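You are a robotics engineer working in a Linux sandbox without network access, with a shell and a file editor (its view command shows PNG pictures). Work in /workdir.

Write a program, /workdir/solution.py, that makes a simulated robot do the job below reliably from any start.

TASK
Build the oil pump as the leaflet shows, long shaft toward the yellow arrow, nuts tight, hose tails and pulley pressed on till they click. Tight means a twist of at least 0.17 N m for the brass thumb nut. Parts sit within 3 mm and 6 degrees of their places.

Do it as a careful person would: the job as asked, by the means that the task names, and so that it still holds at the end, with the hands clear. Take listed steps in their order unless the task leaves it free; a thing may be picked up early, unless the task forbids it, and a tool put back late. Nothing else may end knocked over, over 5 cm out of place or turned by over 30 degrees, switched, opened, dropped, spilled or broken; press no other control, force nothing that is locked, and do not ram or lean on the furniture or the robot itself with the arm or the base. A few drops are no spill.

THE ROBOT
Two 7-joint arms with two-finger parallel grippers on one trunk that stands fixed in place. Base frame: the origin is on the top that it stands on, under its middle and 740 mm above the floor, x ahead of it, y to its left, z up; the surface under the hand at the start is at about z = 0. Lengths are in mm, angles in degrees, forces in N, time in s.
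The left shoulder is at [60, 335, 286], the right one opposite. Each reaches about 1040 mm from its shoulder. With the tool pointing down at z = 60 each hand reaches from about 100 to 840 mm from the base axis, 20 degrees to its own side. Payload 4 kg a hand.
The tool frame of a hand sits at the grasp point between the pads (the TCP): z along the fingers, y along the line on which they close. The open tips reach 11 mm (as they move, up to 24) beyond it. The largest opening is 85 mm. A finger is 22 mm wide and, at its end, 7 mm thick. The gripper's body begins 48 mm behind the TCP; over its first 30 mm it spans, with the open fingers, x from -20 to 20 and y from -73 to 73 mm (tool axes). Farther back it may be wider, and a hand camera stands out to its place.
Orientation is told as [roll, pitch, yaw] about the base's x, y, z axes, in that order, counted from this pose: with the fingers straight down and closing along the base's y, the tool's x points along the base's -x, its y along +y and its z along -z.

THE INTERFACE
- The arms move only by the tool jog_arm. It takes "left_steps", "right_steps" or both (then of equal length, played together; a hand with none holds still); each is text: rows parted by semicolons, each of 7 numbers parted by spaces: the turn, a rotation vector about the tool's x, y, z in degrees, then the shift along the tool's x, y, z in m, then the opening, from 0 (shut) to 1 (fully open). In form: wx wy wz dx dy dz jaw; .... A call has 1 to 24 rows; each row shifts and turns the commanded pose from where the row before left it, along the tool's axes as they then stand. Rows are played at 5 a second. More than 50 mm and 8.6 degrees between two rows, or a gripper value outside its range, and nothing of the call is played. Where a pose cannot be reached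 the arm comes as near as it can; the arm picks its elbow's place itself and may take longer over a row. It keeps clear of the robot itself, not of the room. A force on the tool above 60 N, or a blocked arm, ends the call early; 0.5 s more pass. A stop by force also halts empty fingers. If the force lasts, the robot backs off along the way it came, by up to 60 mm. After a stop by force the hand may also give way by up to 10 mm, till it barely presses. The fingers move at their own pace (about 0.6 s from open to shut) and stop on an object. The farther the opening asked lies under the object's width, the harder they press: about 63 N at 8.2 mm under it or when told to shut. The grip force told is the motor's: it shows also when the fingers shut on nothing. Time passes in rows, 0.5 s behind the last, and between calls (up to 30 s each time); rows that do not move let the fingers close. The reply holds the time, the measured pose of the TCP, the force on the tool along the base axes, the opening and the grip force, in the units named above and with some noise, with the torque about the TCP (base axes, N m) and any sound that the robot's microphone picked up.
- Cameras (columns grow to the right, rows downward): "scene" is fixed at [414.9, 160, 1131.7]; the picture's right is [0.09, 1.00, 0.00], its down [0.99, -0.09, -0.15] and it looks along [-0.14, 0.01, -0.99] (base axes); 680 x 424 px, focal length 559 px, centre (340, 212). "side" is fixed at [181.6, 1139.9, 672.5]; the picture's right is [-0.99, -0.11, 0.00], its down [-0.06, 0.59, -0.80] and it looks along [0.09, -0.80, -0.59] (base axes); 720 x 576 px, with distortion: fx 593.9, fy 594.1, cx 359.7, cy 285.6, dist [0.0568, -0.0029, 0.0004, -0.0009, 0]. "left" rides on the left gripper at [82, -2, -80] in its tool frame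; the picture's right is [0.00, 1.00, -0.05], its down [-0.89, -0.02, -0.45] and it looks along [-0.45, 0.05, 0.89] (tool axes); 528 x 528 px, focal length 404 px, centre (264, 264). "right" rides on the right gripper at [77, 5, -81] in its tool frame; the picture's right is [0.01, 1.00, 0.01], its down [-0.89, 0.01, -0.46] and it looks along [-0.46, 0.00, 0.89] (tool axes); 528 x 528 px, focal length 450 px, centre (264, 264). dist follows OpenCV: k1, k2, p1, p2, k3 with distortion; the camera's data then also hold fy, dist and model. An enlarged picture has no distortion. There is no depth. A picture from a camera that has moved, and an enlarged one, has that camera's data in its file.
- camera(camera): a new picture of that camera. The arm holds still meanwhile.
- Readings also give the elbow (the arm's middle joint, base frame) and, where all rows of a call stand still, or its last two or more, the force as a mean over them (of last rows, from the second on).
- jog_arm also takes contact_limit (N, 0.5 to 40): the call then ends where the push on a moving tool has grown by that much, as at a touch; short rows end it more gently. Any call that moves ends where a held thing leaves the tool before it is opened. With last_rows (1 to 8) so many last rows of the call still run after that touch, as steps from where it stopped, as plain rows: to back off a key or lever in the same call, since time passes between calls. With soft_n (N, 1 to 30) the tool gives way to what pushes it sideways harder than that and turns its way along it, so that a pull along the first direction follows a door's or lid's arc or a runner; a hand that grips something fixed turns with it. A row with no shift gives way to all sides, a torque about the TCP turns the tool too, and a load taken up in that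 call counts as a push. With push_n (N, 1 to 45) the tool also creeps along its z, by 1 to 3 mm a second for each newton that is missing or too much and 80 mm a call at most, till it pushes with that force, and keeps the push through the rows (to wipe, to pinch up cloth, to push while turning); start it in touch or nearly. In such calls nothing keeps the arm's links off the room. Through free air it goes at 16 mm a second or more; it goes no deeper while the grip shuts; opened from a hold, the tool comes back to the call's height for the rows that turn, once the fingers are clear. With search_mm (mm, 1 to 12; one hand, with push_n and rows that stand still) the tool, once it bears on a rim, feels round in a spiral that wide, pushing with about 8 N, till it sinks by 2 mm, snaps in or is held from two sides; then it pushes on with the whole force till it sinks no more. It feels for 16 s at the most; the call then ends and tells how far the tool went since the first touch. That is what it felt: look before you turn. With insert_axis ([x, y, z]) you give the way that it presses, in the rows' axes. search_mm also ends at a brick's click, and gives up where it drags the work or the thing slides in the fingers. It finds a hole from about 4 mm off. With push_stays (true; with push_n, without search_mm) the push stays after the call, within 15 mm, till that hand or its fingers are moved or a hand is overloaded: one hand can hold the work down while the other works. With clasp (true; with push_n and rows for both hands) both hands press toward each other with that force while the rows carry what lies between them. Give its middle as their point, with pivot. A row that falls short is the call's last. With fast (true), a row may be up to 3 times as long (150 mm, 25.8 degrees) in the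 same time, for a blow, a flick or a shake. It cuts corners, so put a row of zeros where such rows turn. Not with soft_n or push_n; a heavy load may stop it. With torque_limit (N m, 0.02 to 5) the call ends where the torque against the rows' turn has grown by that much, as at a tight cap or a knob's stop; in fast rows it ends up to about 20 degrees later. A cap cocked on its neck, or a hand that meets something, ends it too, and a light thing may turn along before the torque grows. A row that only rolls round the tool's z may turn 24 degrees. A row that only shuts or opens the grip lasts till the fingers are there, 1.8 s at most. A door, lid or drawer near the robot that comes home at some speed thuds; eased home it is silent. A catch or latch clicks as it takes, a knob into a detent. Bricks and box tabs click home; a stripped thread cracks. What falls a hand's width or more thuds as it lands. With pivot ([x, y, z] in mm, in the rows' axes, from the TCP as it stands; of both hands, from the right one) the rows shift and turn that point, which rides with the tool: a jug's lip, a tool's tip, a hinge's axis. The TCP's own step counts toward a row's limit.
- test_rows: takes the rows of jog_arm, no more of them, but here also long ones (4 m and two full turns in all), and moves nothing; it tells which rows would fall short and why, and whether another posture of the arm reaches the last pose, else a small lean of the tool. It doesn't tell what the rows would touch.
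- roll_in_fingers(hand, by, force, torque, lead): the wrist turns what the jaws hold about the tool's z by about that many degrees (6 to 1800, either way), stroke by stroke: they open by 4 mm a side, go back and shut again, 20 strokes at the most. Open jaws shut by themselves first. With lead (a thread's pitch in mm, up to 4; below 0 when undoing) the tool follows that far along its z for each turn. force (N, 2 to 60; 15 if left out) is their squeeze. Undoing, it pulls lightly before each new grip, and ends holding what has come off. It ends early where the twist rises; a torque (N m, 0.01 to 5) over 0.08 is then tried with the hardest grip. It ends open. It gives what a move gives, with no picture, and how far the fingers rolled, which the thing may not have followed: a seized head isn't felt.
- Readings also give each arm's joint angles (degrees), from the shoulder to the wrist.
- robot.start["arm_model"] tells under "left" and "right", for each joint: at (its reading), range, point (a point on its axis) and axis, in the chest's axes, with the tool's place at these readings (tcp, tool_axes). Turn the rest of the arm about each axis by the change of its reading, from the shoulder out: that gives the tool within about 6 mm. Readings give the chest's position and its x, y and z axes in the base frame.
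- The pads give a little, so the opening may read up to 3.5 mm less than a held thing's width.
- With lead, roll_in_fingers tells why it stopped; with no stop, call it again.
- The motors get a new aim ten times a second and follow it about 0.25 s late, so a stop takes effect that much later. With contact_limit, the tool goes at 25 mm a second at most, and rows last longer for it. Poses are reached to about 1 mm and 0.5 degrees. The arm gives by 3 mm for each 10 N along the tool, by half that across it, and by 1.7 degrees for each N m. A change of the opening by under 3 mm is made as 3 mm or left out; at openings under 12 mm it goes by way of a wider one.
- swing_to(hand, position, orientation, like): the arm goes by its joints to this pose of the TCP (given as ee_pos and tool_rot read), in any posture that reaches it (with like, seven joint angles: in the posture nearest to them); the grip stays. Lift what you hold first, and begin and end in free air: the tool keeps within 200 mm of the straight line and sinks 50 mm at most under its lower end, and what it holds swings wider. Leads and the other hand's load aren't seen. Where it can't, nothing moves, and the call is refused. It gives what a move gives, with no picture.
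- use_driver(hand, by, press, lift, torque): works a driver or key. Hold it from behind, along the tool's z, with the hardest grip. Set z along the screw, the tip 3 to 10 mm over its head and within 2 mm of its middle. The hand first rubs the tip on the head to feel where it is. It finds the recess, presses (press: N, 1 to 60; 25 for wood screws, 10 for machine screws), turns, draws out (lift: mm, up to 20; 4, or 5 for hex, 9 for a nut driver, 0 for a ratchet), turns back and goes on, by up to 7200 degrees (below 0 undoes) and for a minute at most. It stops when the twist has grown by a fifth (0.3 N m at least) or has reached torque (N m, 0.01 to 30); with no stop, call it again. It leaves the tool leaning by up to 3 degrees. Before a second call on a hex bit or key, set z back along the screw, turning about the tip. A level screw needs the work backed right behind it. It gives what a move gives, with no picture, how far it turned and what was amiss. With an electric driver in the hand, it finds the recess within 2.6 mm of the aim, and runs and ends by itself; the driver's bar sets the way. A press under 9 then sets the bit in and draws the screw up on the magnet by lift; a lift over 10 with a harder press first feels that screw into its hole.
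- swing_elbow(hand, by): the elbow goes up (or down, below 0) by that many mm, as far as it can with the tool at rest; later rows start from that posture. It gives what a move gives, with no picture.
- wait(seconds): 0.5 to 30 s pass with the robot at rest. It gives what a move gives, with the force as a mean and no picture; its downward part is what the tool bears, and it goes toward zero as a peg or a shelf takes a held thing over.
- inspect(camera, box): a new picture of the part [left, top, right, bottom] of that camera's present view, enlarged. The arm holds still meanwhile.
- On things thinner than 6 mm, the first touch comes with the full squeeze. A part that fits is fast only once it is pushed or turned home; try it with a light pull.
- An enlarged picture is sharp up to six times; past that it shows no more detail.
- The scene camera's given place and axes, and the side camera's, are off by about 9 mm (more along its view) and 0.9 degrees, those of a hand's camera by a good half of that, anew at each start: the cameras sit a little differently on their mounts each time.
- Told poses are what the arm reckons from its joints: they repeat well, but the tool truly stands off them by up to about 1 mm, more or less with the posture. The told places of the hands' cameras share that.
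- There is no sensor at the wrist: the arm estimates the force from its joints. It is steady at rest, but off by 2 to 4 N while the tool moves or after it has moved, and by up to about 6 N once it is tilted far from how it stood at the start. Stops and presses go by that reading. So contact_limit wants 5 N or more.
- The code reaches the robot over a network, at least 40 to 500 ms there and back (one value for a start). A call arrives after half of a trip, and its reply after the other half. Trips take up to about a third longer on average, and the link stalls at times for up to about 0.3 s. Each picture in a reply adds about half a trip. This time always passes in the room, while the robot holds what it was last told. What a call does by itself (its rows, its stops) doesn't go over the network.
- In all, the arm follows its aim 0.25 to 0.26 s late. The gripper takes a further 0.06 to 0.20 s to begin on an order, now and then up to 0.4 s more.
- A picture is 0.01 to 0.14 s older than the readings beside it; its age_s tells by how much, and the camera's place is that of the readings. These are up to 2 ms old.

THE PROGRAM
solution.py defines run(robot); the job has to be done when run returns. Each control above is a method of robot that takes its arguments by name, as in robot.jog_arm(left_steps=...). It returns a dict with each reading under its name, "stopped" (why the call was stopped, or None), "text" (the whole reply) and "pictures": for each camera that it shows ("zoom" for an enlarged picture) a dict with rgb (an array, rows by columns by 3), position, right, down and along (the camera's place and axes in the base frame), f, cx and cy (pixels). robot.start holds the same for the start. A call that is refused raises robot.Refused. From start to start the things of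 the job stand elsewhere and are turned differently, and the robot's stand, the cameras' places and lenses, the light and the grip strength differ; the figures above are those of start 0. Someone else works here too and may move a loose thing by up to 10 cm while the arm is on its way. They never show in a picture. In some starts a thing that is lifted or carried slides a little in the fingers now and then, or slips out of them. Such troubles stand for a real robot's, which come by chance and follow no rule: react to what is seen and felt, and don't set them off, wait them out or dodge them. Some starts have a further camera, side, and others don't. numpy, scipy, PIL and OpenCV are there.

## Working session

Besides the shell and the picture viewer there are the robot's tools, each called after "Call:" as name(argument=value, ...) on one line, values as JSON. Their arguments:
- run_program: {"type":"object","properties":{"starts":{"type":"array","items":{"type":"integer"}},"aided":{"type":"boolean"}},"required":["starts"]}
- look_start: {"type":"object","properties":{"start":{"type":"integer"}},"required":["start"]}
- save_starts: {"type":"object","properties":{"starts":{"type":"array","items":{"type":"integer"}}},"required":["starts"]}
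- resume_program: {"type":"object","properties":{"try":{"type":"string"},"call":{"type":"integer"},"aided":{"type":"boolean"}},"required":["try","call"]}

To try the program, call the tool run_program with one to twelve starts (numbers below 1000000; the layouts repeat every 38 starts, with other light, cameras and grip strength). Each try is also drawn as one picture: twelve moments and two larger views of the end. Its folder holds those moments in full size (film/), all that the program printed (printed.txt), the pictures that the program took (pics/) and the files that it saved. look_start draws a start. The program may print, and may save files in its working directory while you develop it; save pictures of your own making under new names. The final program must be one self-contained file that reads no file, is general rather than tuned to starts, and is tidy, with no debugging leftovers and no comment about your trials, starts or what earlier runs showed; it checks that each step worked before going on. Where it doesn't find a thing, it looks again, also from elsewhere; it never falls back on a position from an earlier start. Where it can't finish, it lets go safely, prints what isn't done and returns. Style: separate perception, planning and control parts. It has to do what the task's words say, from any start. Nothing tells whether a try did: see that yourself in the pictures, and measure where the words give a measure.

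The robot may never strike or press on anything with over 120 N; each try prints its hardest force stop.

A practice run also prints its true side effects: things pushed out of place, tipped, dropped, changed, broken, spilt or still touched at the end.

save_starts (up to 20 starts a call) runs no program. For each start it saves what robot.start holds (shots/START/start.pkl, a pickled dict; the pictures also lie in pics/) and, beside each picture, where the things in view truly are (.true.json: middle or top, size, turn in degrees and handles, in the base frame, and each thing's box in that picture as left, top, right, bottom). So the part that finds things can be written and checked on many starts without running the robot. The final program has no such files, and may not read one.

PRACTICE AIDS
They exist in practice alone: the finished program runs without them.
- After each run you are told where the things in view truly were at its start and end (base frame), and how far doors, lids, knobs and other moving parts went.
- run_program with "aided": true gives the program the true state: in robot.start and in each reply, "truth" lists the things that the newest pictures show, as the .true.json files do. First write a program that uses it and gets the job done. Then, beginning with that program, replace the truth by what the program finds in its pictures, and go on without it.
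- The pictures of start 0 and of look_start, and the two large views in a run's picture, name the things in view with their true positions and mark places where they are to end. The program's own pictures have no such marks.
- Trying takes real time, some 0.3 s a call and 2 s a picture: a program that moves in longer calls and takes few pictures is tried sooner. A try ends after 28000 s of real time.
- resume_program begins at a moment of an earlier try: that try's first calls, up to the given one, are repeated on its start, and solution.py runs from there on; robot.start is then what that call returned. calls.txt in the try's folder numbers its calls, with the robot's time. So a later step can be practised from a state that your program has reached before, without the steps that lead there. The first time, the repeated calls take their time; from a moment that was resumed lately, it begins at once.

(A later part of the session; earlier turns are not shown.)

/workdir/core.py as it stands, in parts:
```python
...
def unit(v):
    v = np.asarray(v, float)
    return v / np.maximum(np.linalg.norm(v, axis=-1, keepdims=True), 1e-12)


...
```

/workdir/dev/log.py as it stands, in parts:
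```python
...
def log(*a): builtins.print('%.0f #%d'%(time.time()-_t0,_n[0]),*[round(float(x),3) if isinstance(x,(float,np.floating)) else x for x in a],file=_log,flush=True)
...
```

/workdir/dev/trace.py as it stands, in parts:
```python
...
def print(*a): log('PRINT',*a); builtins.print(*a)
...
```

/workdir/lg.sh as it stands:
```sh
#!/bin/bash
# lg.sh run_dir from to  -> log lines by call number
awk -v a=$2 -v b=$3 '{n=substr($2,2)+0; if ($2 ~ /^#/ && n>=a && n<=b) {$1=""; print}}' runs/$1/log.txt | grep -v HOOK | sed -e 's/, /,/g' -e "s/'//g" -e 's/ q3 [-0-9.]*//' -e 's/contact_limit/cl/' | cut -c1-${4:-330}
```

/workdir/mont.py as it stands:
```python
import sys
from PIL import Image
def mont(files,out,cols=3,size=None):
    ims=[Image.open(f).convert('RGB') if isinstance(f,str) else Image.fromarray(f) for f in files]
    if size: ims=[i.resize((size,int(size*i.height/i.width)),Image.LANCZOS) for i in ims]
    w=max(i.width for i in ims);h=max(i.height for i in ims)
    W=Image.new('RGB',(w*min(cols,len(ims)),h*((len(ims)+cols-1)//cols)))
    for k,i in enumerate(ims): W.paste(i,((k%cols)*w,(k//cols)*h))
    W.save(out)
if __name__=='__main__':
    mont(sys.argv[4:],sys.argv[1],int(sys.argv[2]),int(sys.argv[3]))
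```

```bash
cd /workdir && cat >> dev/servo3.py <<'EOF'
print()
for J,D in sets:
    t=unit(J[:3,0]*J[5,0]); R=np.array([np.cross(t,Z),t,Z]); r=np.linalg.norm(J[:3,0])
    n=6 if len(D)==18 else 3
    K=np.linalg.lstsq(D[:,:n],D[:,6:],rcond=None)[0]; Kt=R@K[:3,:3]@R.T
    c=np.linalg.solve(Kt.T,Z)
    print('r%.2f'%r,'ax',R@J[3:,6],'Kz',Kt[2],'Mz',R@K[2,3:]*100,'Kr',Kt[0],'Kt',Kt[1],'c',c/c[2])
EOF
cd dev && python3 servo3.py | tail -12;  python3 servo.py 015_start7 left 138 160 z
```

```text
r0.25 ax [ 0.00  0.00 -1.00] Kz [-0.27  0.14  2.99] Mz [-1.57  1.30  0.81] Kr [ 1.35  0.12 -0.32] Kt [ 0.21  2.67 -0.04] c [ 0.21 -0.06  1.00]
r0.26 ax [-0.44 -0.25 -0.86] Kz [-0.30  0.06  2.58] Mz [-0.52  0.60 -2.94] Kr [ 1.41 -0.61 -0.19] Kt [-0.12  1.82  0.35] c [0.22 0.04 1.00]
r0.65 ax [-0.00  0.00  1.00] Kz [-0.73 -0.06  1.52] Mz [ 0.29  0.87 -0.61] Kr [ 1.56 -0.62 -0.12] Kt [-0.25  0.81  0.13] c [0.55 0.49 1.00]
r0.65 ax [-0.44 -0.25  0.86] Kz [-0.89  0.10  1.71] Mz [-0.02  0.10 -0.98] Kr [ 1.31  0.16 -0.71] Kt [ 0.05  0.72 -0.10] c [ 0.69 -0.29  1.00]
r0.65 ax [-0.45 -0.26  0.86] Kz [-0.66  0.10  1.60] Mz [-0.50  2.39  0.09] Kr [ 2.52  0.49 -0.64] Kt [0.49 0.42 0.53] c [ 0.40 -0.70  1.00]
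r0.64 ax [ 0.00 -0.00 -1.00] Kz [-0.53  0.02  1.42] Mz [ 0.46  1.14 -0.57] Kr [ 1.48  0.05 -0.35] Kt [-0.01  0.94  0.01] c [ 0.36 -0.04  1.00]
r0.64 ax [ 0.01 -0.50 -0.87] Kz [-0.68  0.05  1.48] Mz [-0.03  1.57  0.05] Kr [ 1.79 -0.28 -0.48] Kt [0.37 1.03 0.02] c [0.37 0.06 1.00]
r0.64 ax [ 0.44 -0.26 -0.86] Kz [-0.81 -0.02  1.57] Mz [-0.18  1.82 -0.02] Kr [ 1.42 -0.15 -0.46] Kt [-0.47  1.08  0.13] c [0.60 0.10 1.00]
r0.23 ax [0.44 0.24 0.86] Kz [-0.07  0.03  3.03] Mz [-0.29  2.74 -2.92] Kr [1.21 0.05 0.13] Kt [-0.15  1.76  0.10] c [ 0.06 -0.02  1.00]
r0.51 ax [ 0.00 -0.00  1.00] Kz [-0.68 -0.01  1.92] Mz [-0.14  1.84 -0.09] Kr [ 1.71  0.09 -0.67] Kt [-0.15  1.27  0.06] c [ 0.40 -0.02  1.00]
r0.42 ax [ 0.00  0.00 -1.00] Kz [-0.60  0.03  2.19] Mz [0.03 1.78 0.04] Kr [ 1.13  0.13 -0.47] Kt [ 0.22  1.61 -0.13] c [ 0.54 -0.06  1.00]
r0.41 ax [ 0.00 -0.00  1.00] Kz [-0.57 -0.02  2.20] Mz [-0.35  1.66  0.07] Kr [ 1.45  0.13 -0.57] Kt [-0.02  0.86 -0.03] c [ 0.39 -0.04  1.00]
138 j [ 0.0 -0.0 -2.0] e [1.0 0.1 0.6] [0.1 0.3 0.0] F [ 0.0 -0.2  2.6]  z48.9
139 j [ 0.0 -0.0 -2.0] e [1.0 0.1 2.5] [0.1 0.3 0.1] F [-0.9  1.1  8.2]  z48.8
140 j [ 0.0 -0.0 -2.0] e [0.9 0.1 4.5] [0.1 0.2 0.1] F [-0.2  2.7 12.4]  z48.8
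141 j [ 0.0 -0.0 -2.0] e [0.9 0.1 6.5] [0.1 0.2 0.1] F [-2.3  3.1 16.9]  z48.8
142 j [ 0.0 -0.0 -2.0] e [0.9 0.1 8.5] [0.1 0.2 0.1] F [-3.0  4.1 21.4]  z48.8
143 j [ 0.0 -0.0 -2.0] e [ 0.9  0.1 10.5] [0.1 0.2 0.1] F [-3.8  5.2 25.8]  z48.8
144 j [ 0.0 -0.0 -2.0] e [ 0.9  0.1 12.5] [0.1 0.2 0.1] F [-4.5  6.1 30.2]  z48.8
145 j [ 0.0 -0.0 -2.0] e [ 0.9  0.1 14.5] [0.1 0.2 0.1] F [-5.1  7.2 34.5]  z48.8
146 j [ 0.0 -0.0 -2.0] e [ 0.9  0.1 16.5] [0.1 0.2 0.1] F [-5.9  8.1 39.0]  z48.8
147 j [ 0.0 -0.0 -2.0] e [ 0.9  0.1 18.5] [0.1 0.2 0.1] F [-6.5  9.2 43.3]  z48.8
148 j [ 0.0 -0.0 -2.0] e [ 0.9  0.1 20.5] [0.1 0.2 0.1] F [-7.4 10.1 47.6]  z48.8
149 w     e [ 0.9  0.1 20.5] [0.1 0.2 0.1] F [-7.3 10.1 47.6]  z48.8
150 j [ 1.5 -0.0  0.0] e [-0.6  0.1 20.5] [0.1 0.2 0.1] F [-8.7  9.6 47.8]  z48.8
151 j [-3.0  0.0 -0.0] e [ 2.2  0.1 20.5] [-0.1 -0.3  0.1] F [-4.1 10.1 46.8]  z48.8
152 j [ 1.5 -0.0 -0.0] e [ 0.8  0.1 20.6] [-0.0 -0.1  0.1] F [-6.0 10.9 47.7]  z48.8
153 j [0.0 1.5 0.0] e [ 0.8 -1.4 20.6] [-0.0 -0.1  0.1] F [-7.0  8.9 47.3]  z48.8
154 j [-0.0 -3.0 -0.0] e [ 0.8  1.6 20.6] [ 0.0 -0.0  0.1] F [-6.3 12.3 48.2]  z48.8
155 j [ 0.0  1.5 -0.0] e [ 0.8  0.1 20.6] [ 0.0 -0.0  0.1] F [-7.4 10.4 47.9]  z48.8
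156 j [-0.0  0.0  2.0] e [ 0.8  0.1 18.6] [ 0.0 -0.0  0.1] F [-6.6  9.5 43.6]  z48.8
157 j [-0.0  0.0  2.0] e [ 0.8  0.1 16.6] [ 0.0 -0.0  0.1] F [-6.0  8.4 39.2]  z48.8
158 j [-0.0  0.0  2.0] e [ 0.8  0.1 14.6] [ 0.0 -0.0  0.1] F [-5.2  7.4 34.8]  z48.8
159 j [-0.0  0.0  2.0] e [ 0.8  0.1 12.6] [ 0.0 -0.0  0.1] F [-4.5  6.4 30.5]  z48.8
160 j [-0.0  0.0  2.0] e [ 0.8  0.1 10.6] [ 0.0 -0.0  0.1] F [-3.8  5.4 26.0]  z48.8
```

```bash
cd /workdir && cat > hl.sh <<'EOF'
#!/bin/bash
# high-level log lines
grep '^[0-9]* #' runs/$1/log.txt | grep -v '^[0-9]* #[0-9]*    ' | grep -v -e HOOK -e ' found ' | cut -d' ' -f2- | tr -s ' ' | sed -e 's/\[ /[/g' -e 's/ \]/]/g' -e 's/score/s/' | cut -c1-${2:-150}
EOF
chmod +x hl.sh; ./hl.sh 014_start4 | grep -v ' pump ' | head -60;  ./lg.sh 014_start4 85 112 200
```

```text
#20 calibrated left [313.74 11.24 31.06] 86.146 0.967 0.905
#41 calibrated right [313.72 11.23 31.26] 86.076 0.97 0.907
#63 ===== bush (18, 0)
#63 chosen left cost 20.051 direct True open 33.396 width 19.396 tilt 0.0 [395.79 -199.43 5.99]
#71 recognise bush -> bush [-0.39 0.05 -0.03] ang 0.047 tilt 0.001 s 0.879
#75 held False [-0.59 -0.07 0.19] [0.23 0.01 0.04] s 0.888
#75 held False [-0.14 -0.03 0.18] [0.22 0.01 0.04] s 0.888
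#78 held True [-0.09 0.32 0.22] [0.01 -0.11 -0.05] s 0.907
#82 lowered True [17.73 0.34 -6.44]
#91 felt rise 0.106
#91 ===== bush (-18, 0)
#91 chosen left cost 27.646 direct True open 33.396 width 19.396 tilt 0.0 [442.26 -45.94 5.79]
#93 recognise bush -> bush [-0.42 0.01 -0.02] ang 0.044 tilt 0.0 s 0.906
#97 held False [-0.63 0.94 0.59] [0.03 0.05 -0.] s 0.905
#97 held False [-0.41 -0.04 0.55] [0.04 0.05 0.] s 0.906
#100 PRINT Trying again: the bronze bush slipped out of the fingers.
#103 PRINT Trying again: the bronze bush did not go home.
#110 chosen right cost 45.087 direct True open 33.396 width 19.396 tilt 0.0 [364.46 -29.27 11.61]
#116 recognise bush -> bush [-0.73 0.29 0.02] ang 0.041 tilt 0.0 s 0.921
#120 held False [0.44 0.42 -1.9] [-0.13 -0.16 -0.36] s 0.888
#120 held False [1.43 0.12 -1.87] [-0.12 -0.16 -0.13] s 0.885
#123 held True [0.1 -0.29 -0.08] [-0.03 0.04 0.24] s 0.905
#127 lowered True [-18.56 0.75 -6.31]
#136 felt rise -0.306
#136 ===== dowel (52, 0)
#136 chosen left cost 27.228 direct True open 23.698 width 9.698 tilt 0.0 [259.53 -295.2 24.47]
#141 recognise dowel -> dowel [-0.15 0.01 0.] ang 0.008 tilt 0.001 s 0.897
#145 held False [-0.25 0.05 -0.06] [-0.02 0.11 -0.01] s 0.556
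#145 held False [-0.05 -0. 0.04] [-0.02 0.94 -0.] s 0.567
#148 held True [-10.81 -0.43 8.56] [0.03 -7.38 0.47] s 0.595
#157 lowered True [48.73 -2.49 -11.86]
#170 felt rise -27.894
#170 PRINT Trying again: the dowel pin did not go home.
#177 chosen left cost 37.178 direct True open 23.698 width 9.698 tilt 0.0 [253.86 -339. 24.27]
#179 recognise dowel -> dowel [-0.1 0.43 0.] ang 0.007 tilt 0.0 s 0.898
#183 held False [-0.27 -0.1 -0.25] [-0.19 0.16 0.02] s 0.482
#183 held False [0.24 0.03 -0.2] [-0.07 0.17 0.01] s 0.488
#187 held True [0.69 0.58 -0.93] [-0.1 -0.1 0.07] s 0.787
#196 lowered True [51.72 -0.48 -13.41]
#205 felt rise -0.053
#205 ===== dowel (-52, 0)
#205 chosen left cost 618.662 direct False open 23.698 width 9.698 tilt 0.041 [343.97 40.52 35.91]
#207 recognise dowel -> dowel [-0.08 0.91 0.] ang 3.171 tilt 90.285 s 0.855
#211 held False [0.1 0.48 -1.02] [-0.01 0.48 -0.08] s 0.781
#212 put down
#215 held True [-0.31 -0.07 0.46] [0. -0.11 0.14] s 0.746
#219 chosen left cost 591.608 direct False open 23.698 width 9.698 tilt 0.0 [610. 440. 3.9]
#221 recognise dowel -> dowel [1.08 -0.17 0.] ang 0.496 tilt 89.738 s 0.771
#225 held False [0.09 0.24 0.02] [-0.01 0.05 0.15] s 0.731
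#226 put down
#228 held True [-0.3 0.03 0.53] [0. -0.22 -0.16] s 0.748
#232 chosen left cost 591.618 direct False open 23.698 width 9.698 tilt 0.0 [610. 440. 3.9]
#234 recognise dowel -> dowel [5.54 -1.77 -0.] ang 0.409 tilt 89.944 s 0.28
#234 PRINT Trying again: the dowel pin was not where it had been.
#234 chosen right cost 647.947 direct False open 23.698 width 9.698 tilt 0.107 [525.21 109.4 3.9]
#240 PRINT Trying again: the right hand did not get where it was sent.
#240 chosen left cost 647.98 direct False open 23.698 width 9.698 tilt 0.107 [525.21 109.4 4.1]
#243 recognise dowel -> dowel [-0.8 -5.65 -0.] ang 0.019 tilt 89.887 s 0.323
#243 PRINT Trying again: the dowel pin was not where it had been.
#257 chosen left cost 592.573 direct False open 23.698 width 9.698 tilt 0.033 [611.49 440.24 3.9]
 #85 pump [-0.24 -0.31 -0.03] score 0.928
 #86 jog_ l 2 t 148.7 [315.1,29.1,89.3] [-0.2,-0.1,130.2] F [0.9,0.8,1.4] M [-0.15,0.27,0.06] o 0.0 35.3
 #87 jog_ l 1 t 149.5 [315.1,29.1,89.2] [-0.2,-0.1,130.2] F [0.9,0.7,1.4] M [-0.14,0.26,0.07] o 0.0 35.0
 #88 jog_ l 13 {cl: 8} t 153.0 [315.3,28.6,56.1] [-0.2,-0.1,130.2] F [-1.1,1.6,1.4] M [-0.12,-0.05,-0.03] o 0.0 35.2 stopped in row 13 (left hand): the force on the tool changed by as much as was aske
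 #89 jog_ l 5 {push_n: 20.25} t 154.6 [315.4,28.5,56.0] [-0.2,0.0,130.2] F [-3.6,5.4,19.6] M [-0.03,0.04,-0.02] o 0.0 35.3
 #90 jog_ l 7 {push_n: 8} t 156.5 [315.4,28.5,56.1] [-0.2,0.0,130.2] F [-1.9,2.9,8.2] M [-0.07,-0.02,-0.03] o 0.0 35.1
 #91 jog_ l 3 t 157.8 [316.0,29.0,104.0] [0.2,-0.1,130.3] F [0.6,1.1,-1.5] M [-0.06,0.29,0.1] o 0.0 35.7
 #91 felt rise 0.106
 #91 ===== bush (-18,0)
 #91 chosen left cost 27.646 direct True open 33.396 width 19.396 tilt 0.0 [442.26 -45.94 5.79]
 #92 jog_ l 6 t 159.9 [442.1,-47.2,120.3] [-0.3,0.0,104.6] F [0.1,1.1,0.3] M [-0.19,0.12,0.16] o 34.0 0.0
 #93 recognise bush -> bush [-0.42 0.01 -0.02] ang 0.044 tilt 0.0 score 0.906
 #94 jog_ l 2 {cl: 12} t 162.0 [441.5,-45.6,86.6] [0.2,0.0,105.2] F [-0.7,1.6,2.1] M [-0.11,0.01,0.04] o 34.0 0.0
 #95 jog_ l 12 {cl: 9} t 165.1 [440.5,-45.1,31.3] [-0.1,0.0,104.8] F [1.1,1.1,-0.2] M [-0.03,0.22,0.04] o 34.0 0.1
 #96 jog_ l 1 t 166.3 [441.0,-46.0,31.5] [-0.1,0.0,104.9] F [-0.4,1.7,0.4] M [-0.13,0.06,0.01] o 18.8 43.7
 #97 held False [-0.63 0.94 0.59] [ 0.03 0.05 -0. ] score 0.905
 #97 held False [-0.41 -0.04 0.55] [0.04 0.05 0. ] score 0.906
 #98 jog_ l 5 t 168.0 [440.9,-45.6,56.2] [-0.1,0.0,104.9] F [-0.2,0.8,-1.2] M [-0.02,0.06,0.01] o 18.8 43.7
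 #99 jog_ l 7 t 169.7 [317.4,-8.1,115.1] [-0.3,0.1,130.1] F [-0.6,0.8,-0.5] M [-0.07,-0.06,0.13] o 0.0 35.3 stopped in row 6 (left hand): the held thing left the tool; the commanded pose is now the me
 #100 jog_ l 1 t 170.4 [317.4,-8.1,115.2] [-0.3,0.1,130.1] F [-0.7,2.4,0.2] M [-0.34,-0.09,0.03] o 0.0 34.9
 #100 PRINT Trying again: the bronze bush slipped out of the fingers.
 #101 pump [ 0.15 0.17 -0.04] score 0.835
 #102 jog_ l 10 t 173.3 [313.0,11.2,171.0] [-0.1,0.1,58.6] F [-0.9,1.1,0.1] M [-0.17,-0.07,-0.1] o 40.0 0.0
 #103 pump [ 0.13 0.2 -0.06] score 0.875
 #103 PRINT Trying again: the bronze bush did not go home.
 #104 jog_ l 6 t 175.5 [337.2,20.7,269.8] [0.4,23.5,58.2] F [-0.5,-0.1,0.2] M [-0.11,-0.11,0.13] o 85.2 0.0
 #110 found [(bl,288,-256),(sh,172,-294),(ho,428,-330),(ho,161,-146),(do,254,-339),(do,260,-295),(co,578,235),(ca,252,408),(nu,268,235),(nu,417,452),(pu,416,-137),(lo,301,-102),(nu,426,128),(bu,364,-2
 #110 chosen right cost 45.087 direct True open 33.396 width 19.396 tilt 0.0 [364.46 -29.27 11.61]
 #111 jog_ l 11 t 193.5 [425.8,428.2,368.5] [0.1,0.1,115.1] F [0.7,-0.1,0.5] M [0.11,0.18,0.07] o 85.2 0.1
 #112 jog_ l 1 t 195.0 [427.4,428.9,370.2] [0.1,0.1,115.1] F [-1.2,1.6,0.0] M [-0.21,-0.08,0.1] o 85.2 0.0
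```

```bash
cd /workdir && cat src/28_measure.py && python3 -c "
from mont import mont
mont(['runs/014_start4/d145_dowel_held.jpg','runs/014_start4/d148_dowel_held.jpg','runs/014_start4/d187_dowel_held.jpg','runs/014_start1/d148_dowel_held.jpg','runs/014_start1/d152_dowel_held.jpg','runs/014_start1/d232_dowel_loose.jpg'],'v/a.png',3,(440,440))"
```

```text
def refit(body, views, spread, reaches, others=(), about=None):
    """The body at the pose that suits the views; `spread` is its freedom in the frame `about`."""
    about = pose(body.middle) if about is None else about
    relative = inverse(about) @ body.pose

    def arrange(change):
        moved = body.at(about @ nudge(change) @ relative)
        return [(moved, view) for view in views]

    found = arrange(fit_edges(arrange, spread, reaches, others))[0][0]
    shares, counts = np.array([edge_support(found, view, others) for view in views]).T
    found.score = float(shares @ counts / max(counts.sum(), 12))
    return found


def best(bodies):
    return max(bodies, key=lambda body: body.score)


def locate_base(view, rough, scales):
    """The pump's base in one view, from a pose that may be off by 30 mm and 12 degrees."""
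    edges = EdgeField(view, rough.middle, 170, 0.6)
    guess = best(edges.slide(Body("base", rough.pose @ pose(rotation=turn(Z * yaw)), scale, shape=rough.shape), 30)
                 for yaw in range(-12, 13, 2) for scale in scales)
    return refit(guess, [view], (3, 3, 10, 1, 1, 2), (3, 2, 1.2, 0.8))


def locate_pads(view, pads):
    """The pads where they seem to be if the camera sat as told."""
    edges = EdgeField(view, pads.middle, 50, 2.5)
    sight = unit(pads.middle - view.eye)
    guesses = [edges.slide(pads.at(shifted(pads.pose, sight * depth)), 14) for depth in range(-20, 21, 4)]
    return refit(best(guesses), [view], (4, 4, 4, 0.5, 0.5, 0.5), (1.5, 1, 0.6, 0.3))


def calibrate(views, rough, pads_view, pads, height_doubt):
    """The base, and how the hand's camera really sits, from views round the base and one of the pads."""
    sightings = [locate_base(view, rough, (0.9, 0.925, 0.95, 0.975, 1.0, 1.03)) for view in views]
    sightings.append(locate_pads(pads_view, pads))
    spread = np.r_[30, 30, height_doubt, 10, 0.04, 5, 5, 5, 0.5, 0.5, 0.5, np.full(3 * len(views), 0.15)]

    def arrange(values):
        base = Body("base", rough.pose @ pose(values[:3], turn(Z * values[3])), rough.scale + values[4])
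        correction = nudge(values[5:11])
        pairs = [(base, view.seen_from(shifted(view.told @ correction, wobble)))
                 for view, wobble in zip(views, values[11:].reshape(-1, 3))]
        return pairs + [(pads, pads_view.seen_from(pads_view.told @ correction))]

    def misses(values):
        pixels = [view.project(body.world(seen.shape.edges[::20, :3]))
                  - raw.project(seen.world(seen.shape.edges[::20, :3]))
                  for (body, view), raw, seen in zip(arrange(values), views + [pads_view], sightings) if seen.score > 0.4]
        return np.concatenate([miss.ravel() for miss in pixels] + [values / spread])

    begin = least_squares(misses, 0 * spread, x_scale=spread, loss="soft_l1", max_nfev=60).x
    values = fit_edges(arrange, spread, (1, 0.7, 0.4, 0.3), begin=begin)
    base = arrange(values)[0][0]
    base.score = min(edge_support(*pair)[0] for pair in arrange(values))
    return base, nudge(values[5:11])


def resting(body, height):
    """The body raised or lowered until it touches a level support."""
    return body.at(shifted(body.pose, Z * (height - body.skin[:, 2].min())))


def overturned(body, axis):
    """The body turned by half a turn about one of its own axes, through its middle."""
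    middle = pose(body.shape.middle * body.scale)
    return body.at(body.pose @ middle @ pose(rotation=turn(axis * 180)) @ inverse(middle))


def is_upright(body):
    return abs(body.axis[2]) > 0.999


def measure_loose(body, views, others, doubt=0.0):
    """A resting thing measured anew; it may be `doubt` mm from where it was thought to be."""
    if doubt:
        edges = EdgeField(views[-1], body.middle, body.reach + doubt + 4, 60 / (body.reach + 15))
        body = edges.slide(body, doubt, others)
    reaches = (4, 2.5, 1.5, 0.8, 0.4) if body.reach > 60 else (2, 1.2, 0.7, 0.4)
    if is_upright(body):
        return refit(body, views, (2, 2, 0.1, 0.02, 0.02, 4), reaches, others)
    about = pose(body.middle, turn_onto(Z, body.axis) @ turn(Z * heading(body.axis)))
    found = refit(body, views, (0.3, 2, 2, 4, 1, 5), reaches, others, about)
    slip = views[-1].at_height(views[-1].project(found.middle), body.middle[2]) - found.middle
    return found.at(shifted(found.pose, slip))


def recognise(body, view, others):
    """What a close view shows in the place of a body seen from afar: that, or what is easily taken for it."""
    floor = body.skin[:, 2].min()
    guesses = [body]
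    if body.kind in GEARS:
        guesses = [resting(Body(kind, body.pose, body.scale), floor) for kind in GEARS]
    elif body.kind == "cover":
        guesses.append(overturned(body, Z))
    elif body.kind == "nut" and is_upright(body):
        guesses.append(overturned(body, X))
    elif body.kind == "hose tail":
        guesses.append(resting(body.at(body.pose @ pose(rotation=turn(Z * 30))), floor))
    found = best(measure_loose(guess, [view], others, 9) for guess in guesses)
    propped = refit(found, [view], (3, 3, 3, 6, 6, 6), (2, 1.5, 1, 0.7, 0.4), others)
    distance, angle = np.linalg.norm(propped.middle - found.middle), angle_between(propped.axis, found.axis)
    if propped.score > found.score + 0.08 and (distance > 3 or angle > 4):
        return propped
    found.score = max(found.score, propped.score)
    return found


def measure_held(body, view, others, tool, may_have_slid):
    """A part in the fingers measured anew: it can slide and turn between the pads."""
    pads = tool @ pose(17 * Z)

    def fitted(guess):
        return refit(guess, [view], (2, 1, 2, 0.5, 3, 3), (2.5, 1.5, 0.8, 0.4, 0.25), others, pads)

    found = fitted(body)
    if not may_have_slid:
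        return found
    step = 240 / (body.reach + 10)
    slides = itertools.product(range(-9, 10, 3), range(-4, 13, 4), np.arange(-3, 4) * step)
    guesses = [body.at(pads @ nudge((x, 0, z, 0, pitch, 0)) @ inverse(pads) @ body.pose) for x, z, pitch in slides]
    guesses.sort(key=lambda guess: -edge_support(guess, view, others, 1.0)[0])
    slid = best(map(fitted, guesses[:6]))
    return slid if slid.score > found.score + 0.06 else found


def measure_seated(seat, view, others):
    """The part that is seen on its seat or on its way into it."""
    part = PARTS[seat.kind]
    spins = (0, 20, 40) if seat.kind == "hose tail" else (0,)
    options = []
    for rise, spin in itertools.product(np.arange(0, min(part.mouth - part.home, 25), 3.0), spins):
        guess = seat.at(seat.pose @ pose(rise * Z, turn(Z * spin)))
        options.append(refit(guess, [view], (0.15, 0.15, 2, 0.5, 0.5, 4), (2, 1.2, 0.7, 0.4), others, guess.pose))
    found = best(options)
    return found if found.score > best(options[:len(spins)]).score + 0.05 else best(options[:len(spins)])


def is_bronze(view, points):
    """Whether the view shows metal rather than green paint at most of these points."""
    red, green, _ = sample(view.rgb, view.project(points)[None])[0].astype(float).T
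    return np.mean(red > green) > 0.6


def measure_pump(pump, view, others):
    return refit(pump, [view], (1, 1, 0.1, 0.01, 0.01, 0.03), (1.5, 0.9, 0.5, 0.3), others, pump.pose)

Traceback (most recent call last):
  File "<string>", line 3, in <module>
    mont(['runs/014_start4/d145_dowel_held.jpg','runs/014_start4/d148_dowel_held.jpg','runs/014_start4/d187_dowel_held.jpg','runs/014_start1/d148_dowel_held.jpg','runs/014_start1/d152_dowel_held.jpg','runs/014_start1/d232_dowel_loose.jpg'],'v/a.png',3,(440,440))
    ~~~~^^^^^^^^^^^^^^^^^^^^^^^^^^^^^^^^^^^^^^^^^^^^^^^^^^^^^^^^^^^^^^^^^^^^^^^^^^^^^^^^^^^^^^^^^^^^^^^^^^^^^^^^^^^^^^^^^^^^^^^^^^^^^^^^^^^^^^^^^^^^^^^^^^^^^^^^^^^^^^^^^^^^^^^^^^^^^^^^^^^^^^^^^^^^^^^^^^^^^^^^^^^^^^^^^^^^^^^^^^^^^^^^^^^^^^^^^^^^^^^^^^^^^^^^^^^^^^
  File "/workdir/mont.py", line 5, in mont
    if size: ims=[i.resize((size,int(size*i.height/i.width)),Image.LANCZOS) for i in ims]
                                     ~~~~~~~~~~~~~^~~~~~~~
TypeError: unsupported operand type(s) for /: 'tuple' and 'int'
```

View /workdir/v/a.png

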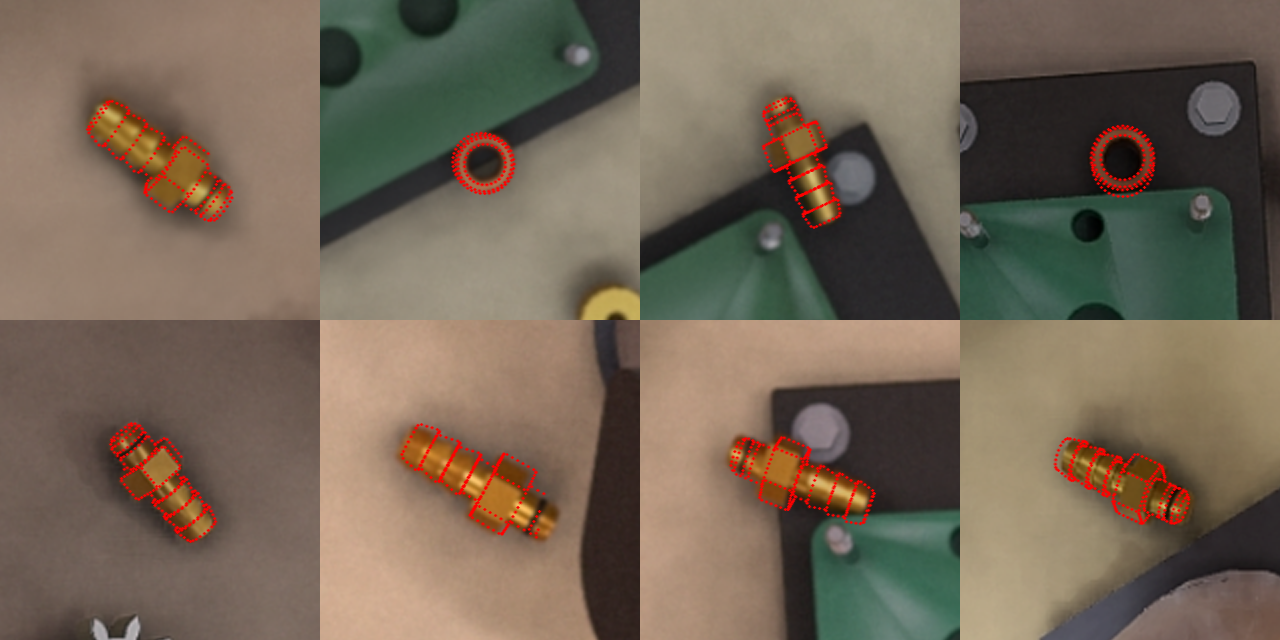

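```bash
cd /workdir && python3 -c "
from mont import mont
mont(['runs/014_start4/d145_dowel_held.jpg','runs/014_start4/d148_dowel_held.jpg','runs/014_start4/d187_dowel_held.jpg','runs/014_start1/d148_dowel_held.jpg','runs/014_start1/d152_dowel_held.jpg','runs/014_start1/d232_dowel_loose.jpg'],'v/a.png',3,420)"; cat src/25_fit.py
```

```text
def visible_edges(body, view, others=()):
    """The body's edge samples, in its own frame, that this view should show."""
    rows = body.shape.outline(body.local(view.eye))
    points = body.world(rows[:, :3])
    across = np.linalg.norm(np.cross(rows[:, 3:] @ body.pose[:3, :3].T, unit(points - view.eye)), axis=1)
    seen = view.shows(view.project(points), 2) & (across > 0.3)
    sight = unit(body.middle - view.eye)
    for other in others:
        offset = other.middle - view.eye
        if seen.any() and np.linalg.norm(np.cross(offset, sight)) < other.reach + body.reach:
            seen[seen] = ~other.hides(points[seen], view.eye)
    return rows[seen]


def edge_pixels(body, view, rows):
    """Pixels and unit normals of edge samples."""
    pixels = view.project(body.world(rows[:, :3]))
    along = unit(view.project(body.world(rows[:, :3] + 0.2 * rows[:, 3:])) - pixels)
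    return pixels, along[:, ::-1] * (1, -1)


def edges_across(view, pixels, normals, reach):
    """Offsets and strengths of the four clearest picture edges on each normal, within `reach` pixels."""
    step = 1.0 if reach < 16 else 2.0
    count = int(reach / step) + 2
    offsets = np.arange(-count, count + 1) * step
    lines = pixels[:, None] + offsets[:, None] * normals[:, None]
    sideways = 1.5 * step * normals[:, None, ::-1] * (1, -1)
    image = view.smooth(0.8 * step)
    left, middle, right = (sample(image, lines + k * sideways) for k in (-1, 0, 1))
    profile = (left + middle + right) / 3
    slope = np.linalg.norm(profile[:, 2:] - profile[:, :-2], axis=-1) / 2
    before, here, after = slope[:, :-2], slope[:, 1:-1], slope[:, 2:]
    askew = np.linalg.norm(right - left, axis=-1)[:, 2:-2] / 3
    strength = np.where((here >= before) & (here > after), np.maximum(here - 1.2 * askew, 0), 0)
    place = offsets[2:-2] + step * 0.5 * (after - before) / np.maximum(2 * here - before - after, 1e-6)
    order = np.argsort(-strength, axis=1)[:, :4]
    strength = np.take_along_axis(strength, order, 1)
    return np.where(strength > 0, np.take_along_axis(place, order, 1), 1e3), strength


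def clarity(strength):
    """How much an edge of this strength counts, from 0 to 1."""
    return strength ** 2 / (strength ** 2 + 3.5 ** 2)


def edge_support(body, view, others=(), tolerance=0.3):
    """The share of the body's expected edges that the picture has, and how many were expected."""
    rows = visible_edges(body, view, others)
    if len(rows) < 6:
        return 0.0, len(rows)
    slack = max(1.0, tolerance * view.pixels_per_mm(body.middle))
    offsets, strength = edges_across(view, *edge_pixels(body, view, rows), 2 * slack)
    return float((clarity(strength) * np.exp(-0.5 * (offsets / slack) ** 4)).max(1).mean()), len(rows)


def fit_edges(arrange, spread, reaches, others=(), begin=None):
    """Finds the parameters at which model edges lie on picture edges.

    `arrange(parameters)` gives (body, view) pairs, `spread` is each parameter's expected
    size, and `reaches` are the search distances in mm of the successive rounds.
    """
    spread = np.asarray(spread, float)
    values = np.zeros(len(spread)) if begin is None else np.array(begin, float)
    for reach in reaches:
        matches = []
        for body, view in arrange(values):
            rows = visible_edges(body, view, others)
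            if len(rows) < 6:
                matches.append(None)
                continue
            pixels, normals = edge_pixels(body, view, rows)
            density = view.pixels_per_mm(body.middle)
            span = max(2.0, reach * density)
            offsets, strength = edges_across(view, pixels, normals, span)
            merit = clarity(strength) * np.sqrt(strength / (strength[:, :1] + 1e-6))
            matches.append((rows[:, :3], pixels, normals / span, offsets / span, merit))
        found = [m for m in matches if m]
        if not found:
            break

        def travel(trial):
            return np.concatenate([((view.project(body.world(m[0])) - m[1]) * m[2]).sum(1)
                                   for (body, view), m in zip(arrange(trial), matches) if m])

        jacobian = np.column_stack([travel(values + step) / 0.01 for step in np.diag(0.01 * spread)])
        offsets, merit = (np.vstack([m[k] for m in found]) for k in (3, 4))
        change = np.zeros(len(spread))
        for width in (0.7, 0.55, 0.45, 0.35, 0.3, 0.25):
            weights = merit / (1 + ((offsets - (jacobian @ change)[:, None]) / width) ** 2) ** 2
            pick = weights.argmax(1)[:, None]
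            weight = np.take_along_axis(weights, pick, 1)[:, 0] / (2 * width) ** 2
            target = np.take_along_axis(offsets, pick, 1)[:, 0]
            change = np.linalg.solve(jacobian.T * weight @ jacobian + np.eye(len(spread)),
                                     jacobian.T @ (weight * target) - values / spread)
        values = values + change * spread
    return values


class EdgeField:
    """Edge strength by direction in a window of a view, for sliding outlines over it."""
    DIRECTIONS = 8

    def __init__(self, view, point, radius, density):
        self.view = view
        native = view.pixels_per_mm(point)
        self.zoom = min(1.5, density / native)
        self.density = native * self.zoom
        half = int(radius * self.density) + 4
        self.origin = view.project(point) - half / self.zoom
        window = np.stack(np.meshgrid(*[np.arange(2 * half + 1)] * 2), -1) / self.zoom + self.origin
        image = sample(view.smooth(max(0.6, round(0.6 / self.zoom, 1))), window)
        gx, gy = (cv2.Sobel(image, cv2.CV_32F, *order, scale=1 / 8) for order in ((1, 0), (0, 1)))
        xx, yy, xy = (gx * gx).sum(-1), (gy * gy).sum(-1), (gx * gy).sum(-1)
        strength = np.sqrt(np.hypot(xx - yy, 2 * xy))
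        crisp = clarity(1.3 * np.maximum(strength - 0.8 * cv2.GaussianBlur(strength, (0, 0), 2.0), 0))
        crisp *= view.shows(window)
        doubled = np.arctan2(2 * xy, xx - yy)
        layers = []
        for k in range(self.DIRECTIONS):
            aligned = crisp * np.maximum(np.cos(doubled - 2 * np.pi * k / self.DIRECTIONS), 0) ** 2
            layers.append(cv2.GaussianBlur(aligned.astype(np.float32), (0, 0), 0.6))
        self.layers = np.array(layers)

    def slide(self, body, distance, others=(), most=140):
        """The body moved, at its height, to where its outline suits the picture best."""
        rows = visible_edges(body, self.view, others)
        if len(rows) < 10:
            return Body(body.kind, body.pose, body.scale, 0.0, body.shape)
        pixels, normals = edge_pixels(body, self.view, rows[::1 + len(rows) // most])
        cells = np.rint((pixels - self.origin) * self.zoom).astype(int)
        bins = np.rint(np.arctan2(normals[:, 1], normals[:, 0]) / np.pi * self.DIRECTIONS).astype(int)
        span, size = int(distance * self.density) + 1, self.layers.shape[1]
        total = np.zeros((2 * span + 1, 2 * span + 1), np.float32)
        for (u, v), k in zip(cells.tolist(), (bins % self.DIRECTIONS).tolist()):
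            if span <= u < size - span and span <= v < size - span:
                total += self.layers[k, v - span:v + span + 1, u - span:u + span + 1]
        shift = (np.array(cv2.minMaxLoc(total)[3]) - span) / self.zoom
        anchor = body.world(rows[:, :3].mean(0))
        moved = self.view.at_height(self.view.project(anchor) + shift, anchor[2])
        return Body(body.kind, shifted(body.pose, moved - anchor), body.scale, total.max() / len(cells), body.shape)
```

View /workdir/v/a.png

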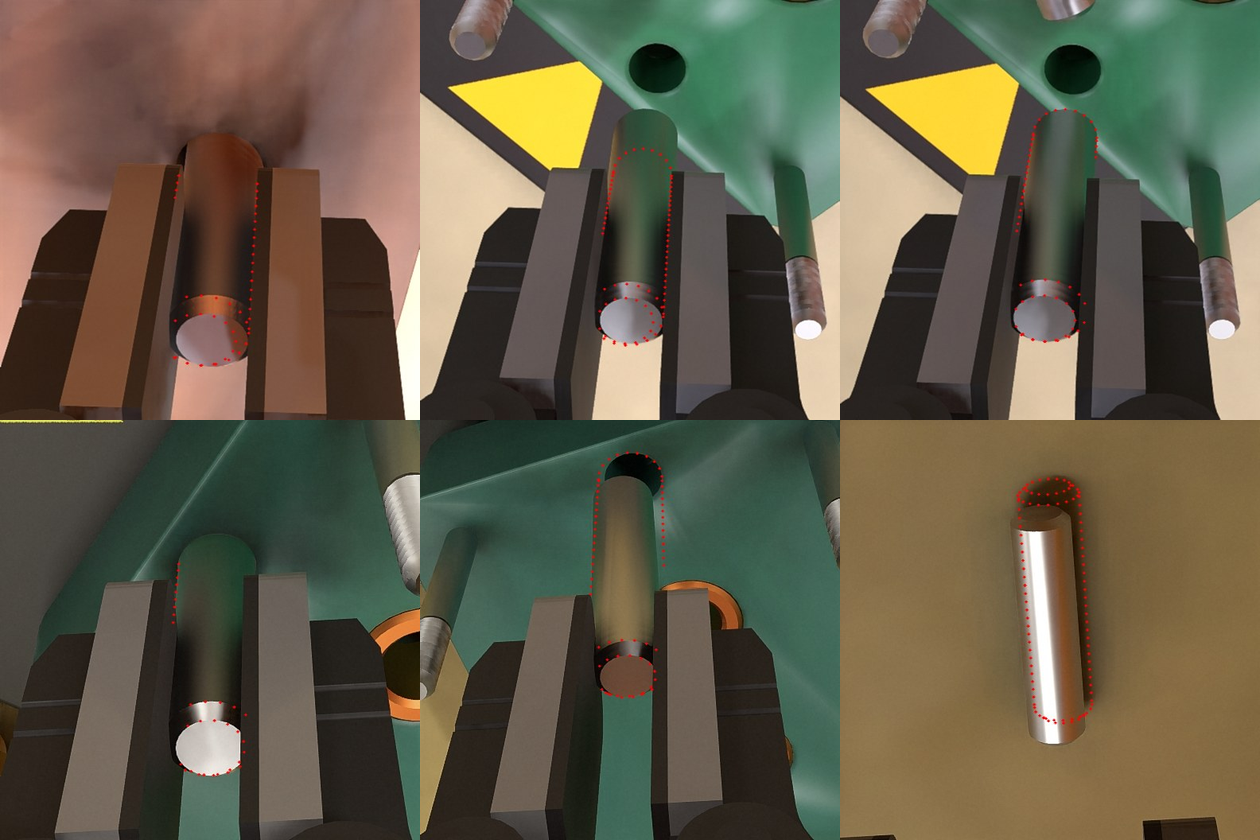

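```bash
cd /workdir && ./hl.sh 014_start10 | grep -v -e 'held False' | sed -e 's/ direct True//' -e 's/ open .* tilt/ tilt/' | awk '/dowel \(52/{p=1} p' | cut -c1-110 | paste -sd'|' | sed 's/|#[0-9]* =====/\n==/g'
```

```text
#123 ===== dowel (52, 0)|#123 chosen right cost 30.526 tilt 0.0 [235.5 -52.45 16.25]|#127 recognise dowel -> dowel [1.33 1.34 0.01] ang 0.016 tilt 0.0 s 0.842|#134 held True [0.6 -0.64 -0.42] [0.38 1.02 0.16] s 0.698|#136 pump [-0. -0.06 0.03] s 0.589|#143 lowered True [51.77 0.54 -13.37]|#146 pump [-0.13 0.06 0.03] s 0.588|#152 felt rise 0.194
== dowel (-52, 0)|#152 chosen right cost 30.427 tilt 0.0 [236. -97.02 16.25]|#154 recognise dowel -> dowel [1.42 1.29 0.01] ang 0.016 tilt 0.0 s 0.834|#161 held True [1.22 -0.24 -1.38] [0.03 0.9 0.01] s 0.689|#163 pump [-0.23 0.09 0.1] s 0.856|#170 lowered True [-51.56 -0.28 -12.79]|#173 pump [-0.22 0.24 0.11] s 0.889|#179 felt rise 0.092
== case (0, 0)|#179 chosen left cost 28.389 tilt 0.0 [207.72 717.23 0.46]|#182 recognise case -> case [-0.9 0.74 -0.12] ang 0.089 tilt 0.002 s 0.933|#187 PRINT Trying again: the gear case was not gripped.|#194 chosen left cost 28.018 tilt 0.001 [257.11 753.96 0.64]|#196 recognise case -> case [-0.19 0.62 -0.13] ang 0.005 tilt 0.001 s 0.937|#206 held True [0.62 -0.57 -0.11] [-0.04 0.35 -0.01] s 0.791|#208 pump [0.33 -0.23 0.05] s 0.746|#210 lowered True [-0.43 -0.58 1.42]|#213 pump [-0.03 0.26 -0.03] s 0.731
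== long gear (18, 0)|#213 chosen left cost 77.411 tilt 29.999 [87.07 239. 33.24]|#215 recognise long gear -> long gear [0.01 3.06 0.02] ang 0.264 tilt 0.002 s 0.57|#224 held True [-0.64 0.25 -0.03] [-0.04 0.19 0.19] s 0.702|#226 pump [0.86 0.19 0.04] s 0.596|#228 lowered True [17.67 0.25 -12.03]|#231 pump [-0.23 0.13 0.07] s 0.702
== short gear (-18, 0)|#231 chosen right cost 58.965 tilt 0.001 [84.48 70.84 13.57]|#236 recognise short gear -> short gear [1.44 2.6 0.06] ang 0.167 tilt 0.001 s 0.903|#243 held True [-0.08 -0.4 -0.46] [0.14 -0.02 -0.05] s 0.806|#245 pump [0.2 0.44 0.03] s 0.448|#247 lowered True [-17.9 0.25 -11.51]|#250 pump [-0.02 0.1 0.01] s 0.452
== cover (0, 0)|#250 chosen left cost 41.808 tilt 14.999 [261.31 500.16 3.35]|#253 recognise cover -> cover [-1.46 -0. -0.12] ang 0.274 tilt 0.004 s 0.657|#262 held True [-0.24 -0.27 -0.22] [0.11 -0. 0.01] s 0.586|#264 pump [0.42 0.11 0.06] s 0.808|#266 lowered True [-0.16 -0.59 21.88]|#269 pump [0.4 -0.04 -0.03] s 0.728
== nut (50, 34)|#269 chosen left cost 50.12 direct False tilt 0.0 [434.94 541.54 1.16]|#271 recognise nut -> nut [-1.62 -0.26 0.] ang 0.003 tilt 0.0 s 0.851|#276 put down|#280 PRINT Trying again: the left hand did not get where it was sent.|#280 put down|#282 held True [0.06 -0.38 -0.26] [0.15 -0.05 0.01] s 0.818|#286 chosen right cost 35.344 tilt 0.0 [400. -160. 1.13]|#294 recognise nut -> nut [1.5 -1.31 0.01] ang 0.011 tilt 0.0 s 0.8|#302 held True [0.32 -0.14 -0.24] [0.02 -0.24 -0.04] s 0.848|#304 pump [-0.5 0.05 0.02] s 0.568|#306 lowered True [50.51 34.03 37.21]|#319 pump [0.89 0.6 0.03] s 0.656|#330 felt rise 1.631
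== nut (-50, -34)|#330 chosen left cost 24.971 tilt 0.0 [331.48 647.35 0.92]|#333 recognise nut -> nut [-0.29 0.04 0.01] ang 0.011 tilt 0.0 s 0.9|#340 held True [-0.61 -0. -0.01] [-0.11 -0.13 0.03] s 0.828|#342 pump [0.28 0.28 -0.02] s 0.688|#344 lowered True [-49.63 -34.11 37.31]|#354 pump [-0.43 -0.41 -0.01] s 0.562
== nut (50, -34)|#354 chosen left cost 38.213 tilt 0.0 [366.73 330.36 1.1]|#359 recognise nut -> nut [0.09 1.25 0.] ang 0.001 tilt 0.0 s 0.734|#368 held True [-0.48 -0.02 -0.8] [-0.09 -0.28 0.01] s 0.867|#370 pump [0.03 0.13 0.02] s 0.696|#372 lowered True [51.01 -33.98 37.67]|#382 pump [-0.39 -0.06 0.01] s 0.629
== nut (-50, 34)|#382 chosen left cost 107.765 direct False tilt 30.0 [16.23 463.56 1.15]|#387 recognise nut -> nut [2.76 0.32 0.02] ang 0.016 tilt 0.0 s 0.828|#392 put down|#396 held True [0.15 -0.12 -0.03] [0.04 -0.18 -0.76] s 0.869|#400 chosen right cost 28.432 tilt 0.0 [400. -160. 1.13]|#404 recognise nut -> nut [1.57 0.75 0.01] ang 0.025 tilt 0.0 s 0.896|#413 held True [-0.1 -0.4 -0.06] [-0.06 -0.24 -0.04] s 0.843|#415 pump [-0.55 -0.27 0.04] s 0.545|#417 lowered True [-50.22 34.16 37.14]|#427 pump [0.05 0.44 0.04] s 0.579|#438 felt rise 0.617
== hose tail (0, 32)|#438 chosen right cost 100.149 tilt 35.998 [370.59 139.86 -1.17]|#442 recognise hose tail -> hose tail [3.33 1.86 0.] ang 1.804 tilt 96.3 s 0.807|#450 held True [-0.03 0.44 0.56] [0.15 0.1 0.14] s 0.743|#452 pump [0.45 0.1 0.06] s 0.338|#457 lowered True [-0.7 31.81 23.24]|#460 pump [0.31 -0.09 0.04] s 0.304
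== hose tail (0, -32)|#460 chosen left cost 164.496 direct False tilt 6.122 [90.66 -71.09 -1.07]|#465 recognise hose tail -> hose tail [0.67 2.09 -0.] ang 0.233 tilt 95.897 s 0.821|#470 put down|#474 held True [-0.47 0.36 0.13] [0.05 -0.2 0.14] s 0.757|#478 chosen left cost 91.563 tilt 36.0 [360. -240. -0.95]|#481 recognise hose tail -> hose tail [0.08 -0.68 -0.] ang 0.247 tilt 96.158 s 0.791|#489 held True [0.09 -0.5 0.48] [0.04 -1.24 -2.2] s 0.66|#491 pump [0.63 -0.22 0.02] s 0.314|#496 lowered True [0.37 -32.58 23.11]|#499 pump [0.33 -0.33 -0.05] s 0.321
== pulley (18, 0)|#499 chosen right cost 24.379 tilt 0.0 [401.63 31.11 -1.32]|#505 recognise pulley -> pulley [2.58 1.66 0.06] ang 0.09 tilt 0.0 s 0.862|#512 held True [0.04 -0.01 -0.04] [0.04 0.15 -0.01] s 0.87|#514 pump [0.22 0.22 0.02] s 0.451|#518 lowered True [17.73 -0.12 62.72]|#521 pump [0.01 -0.1 0.05] s 0.385|#530 felt rise 0.781|#530 PRINT The oil pump is built.
```

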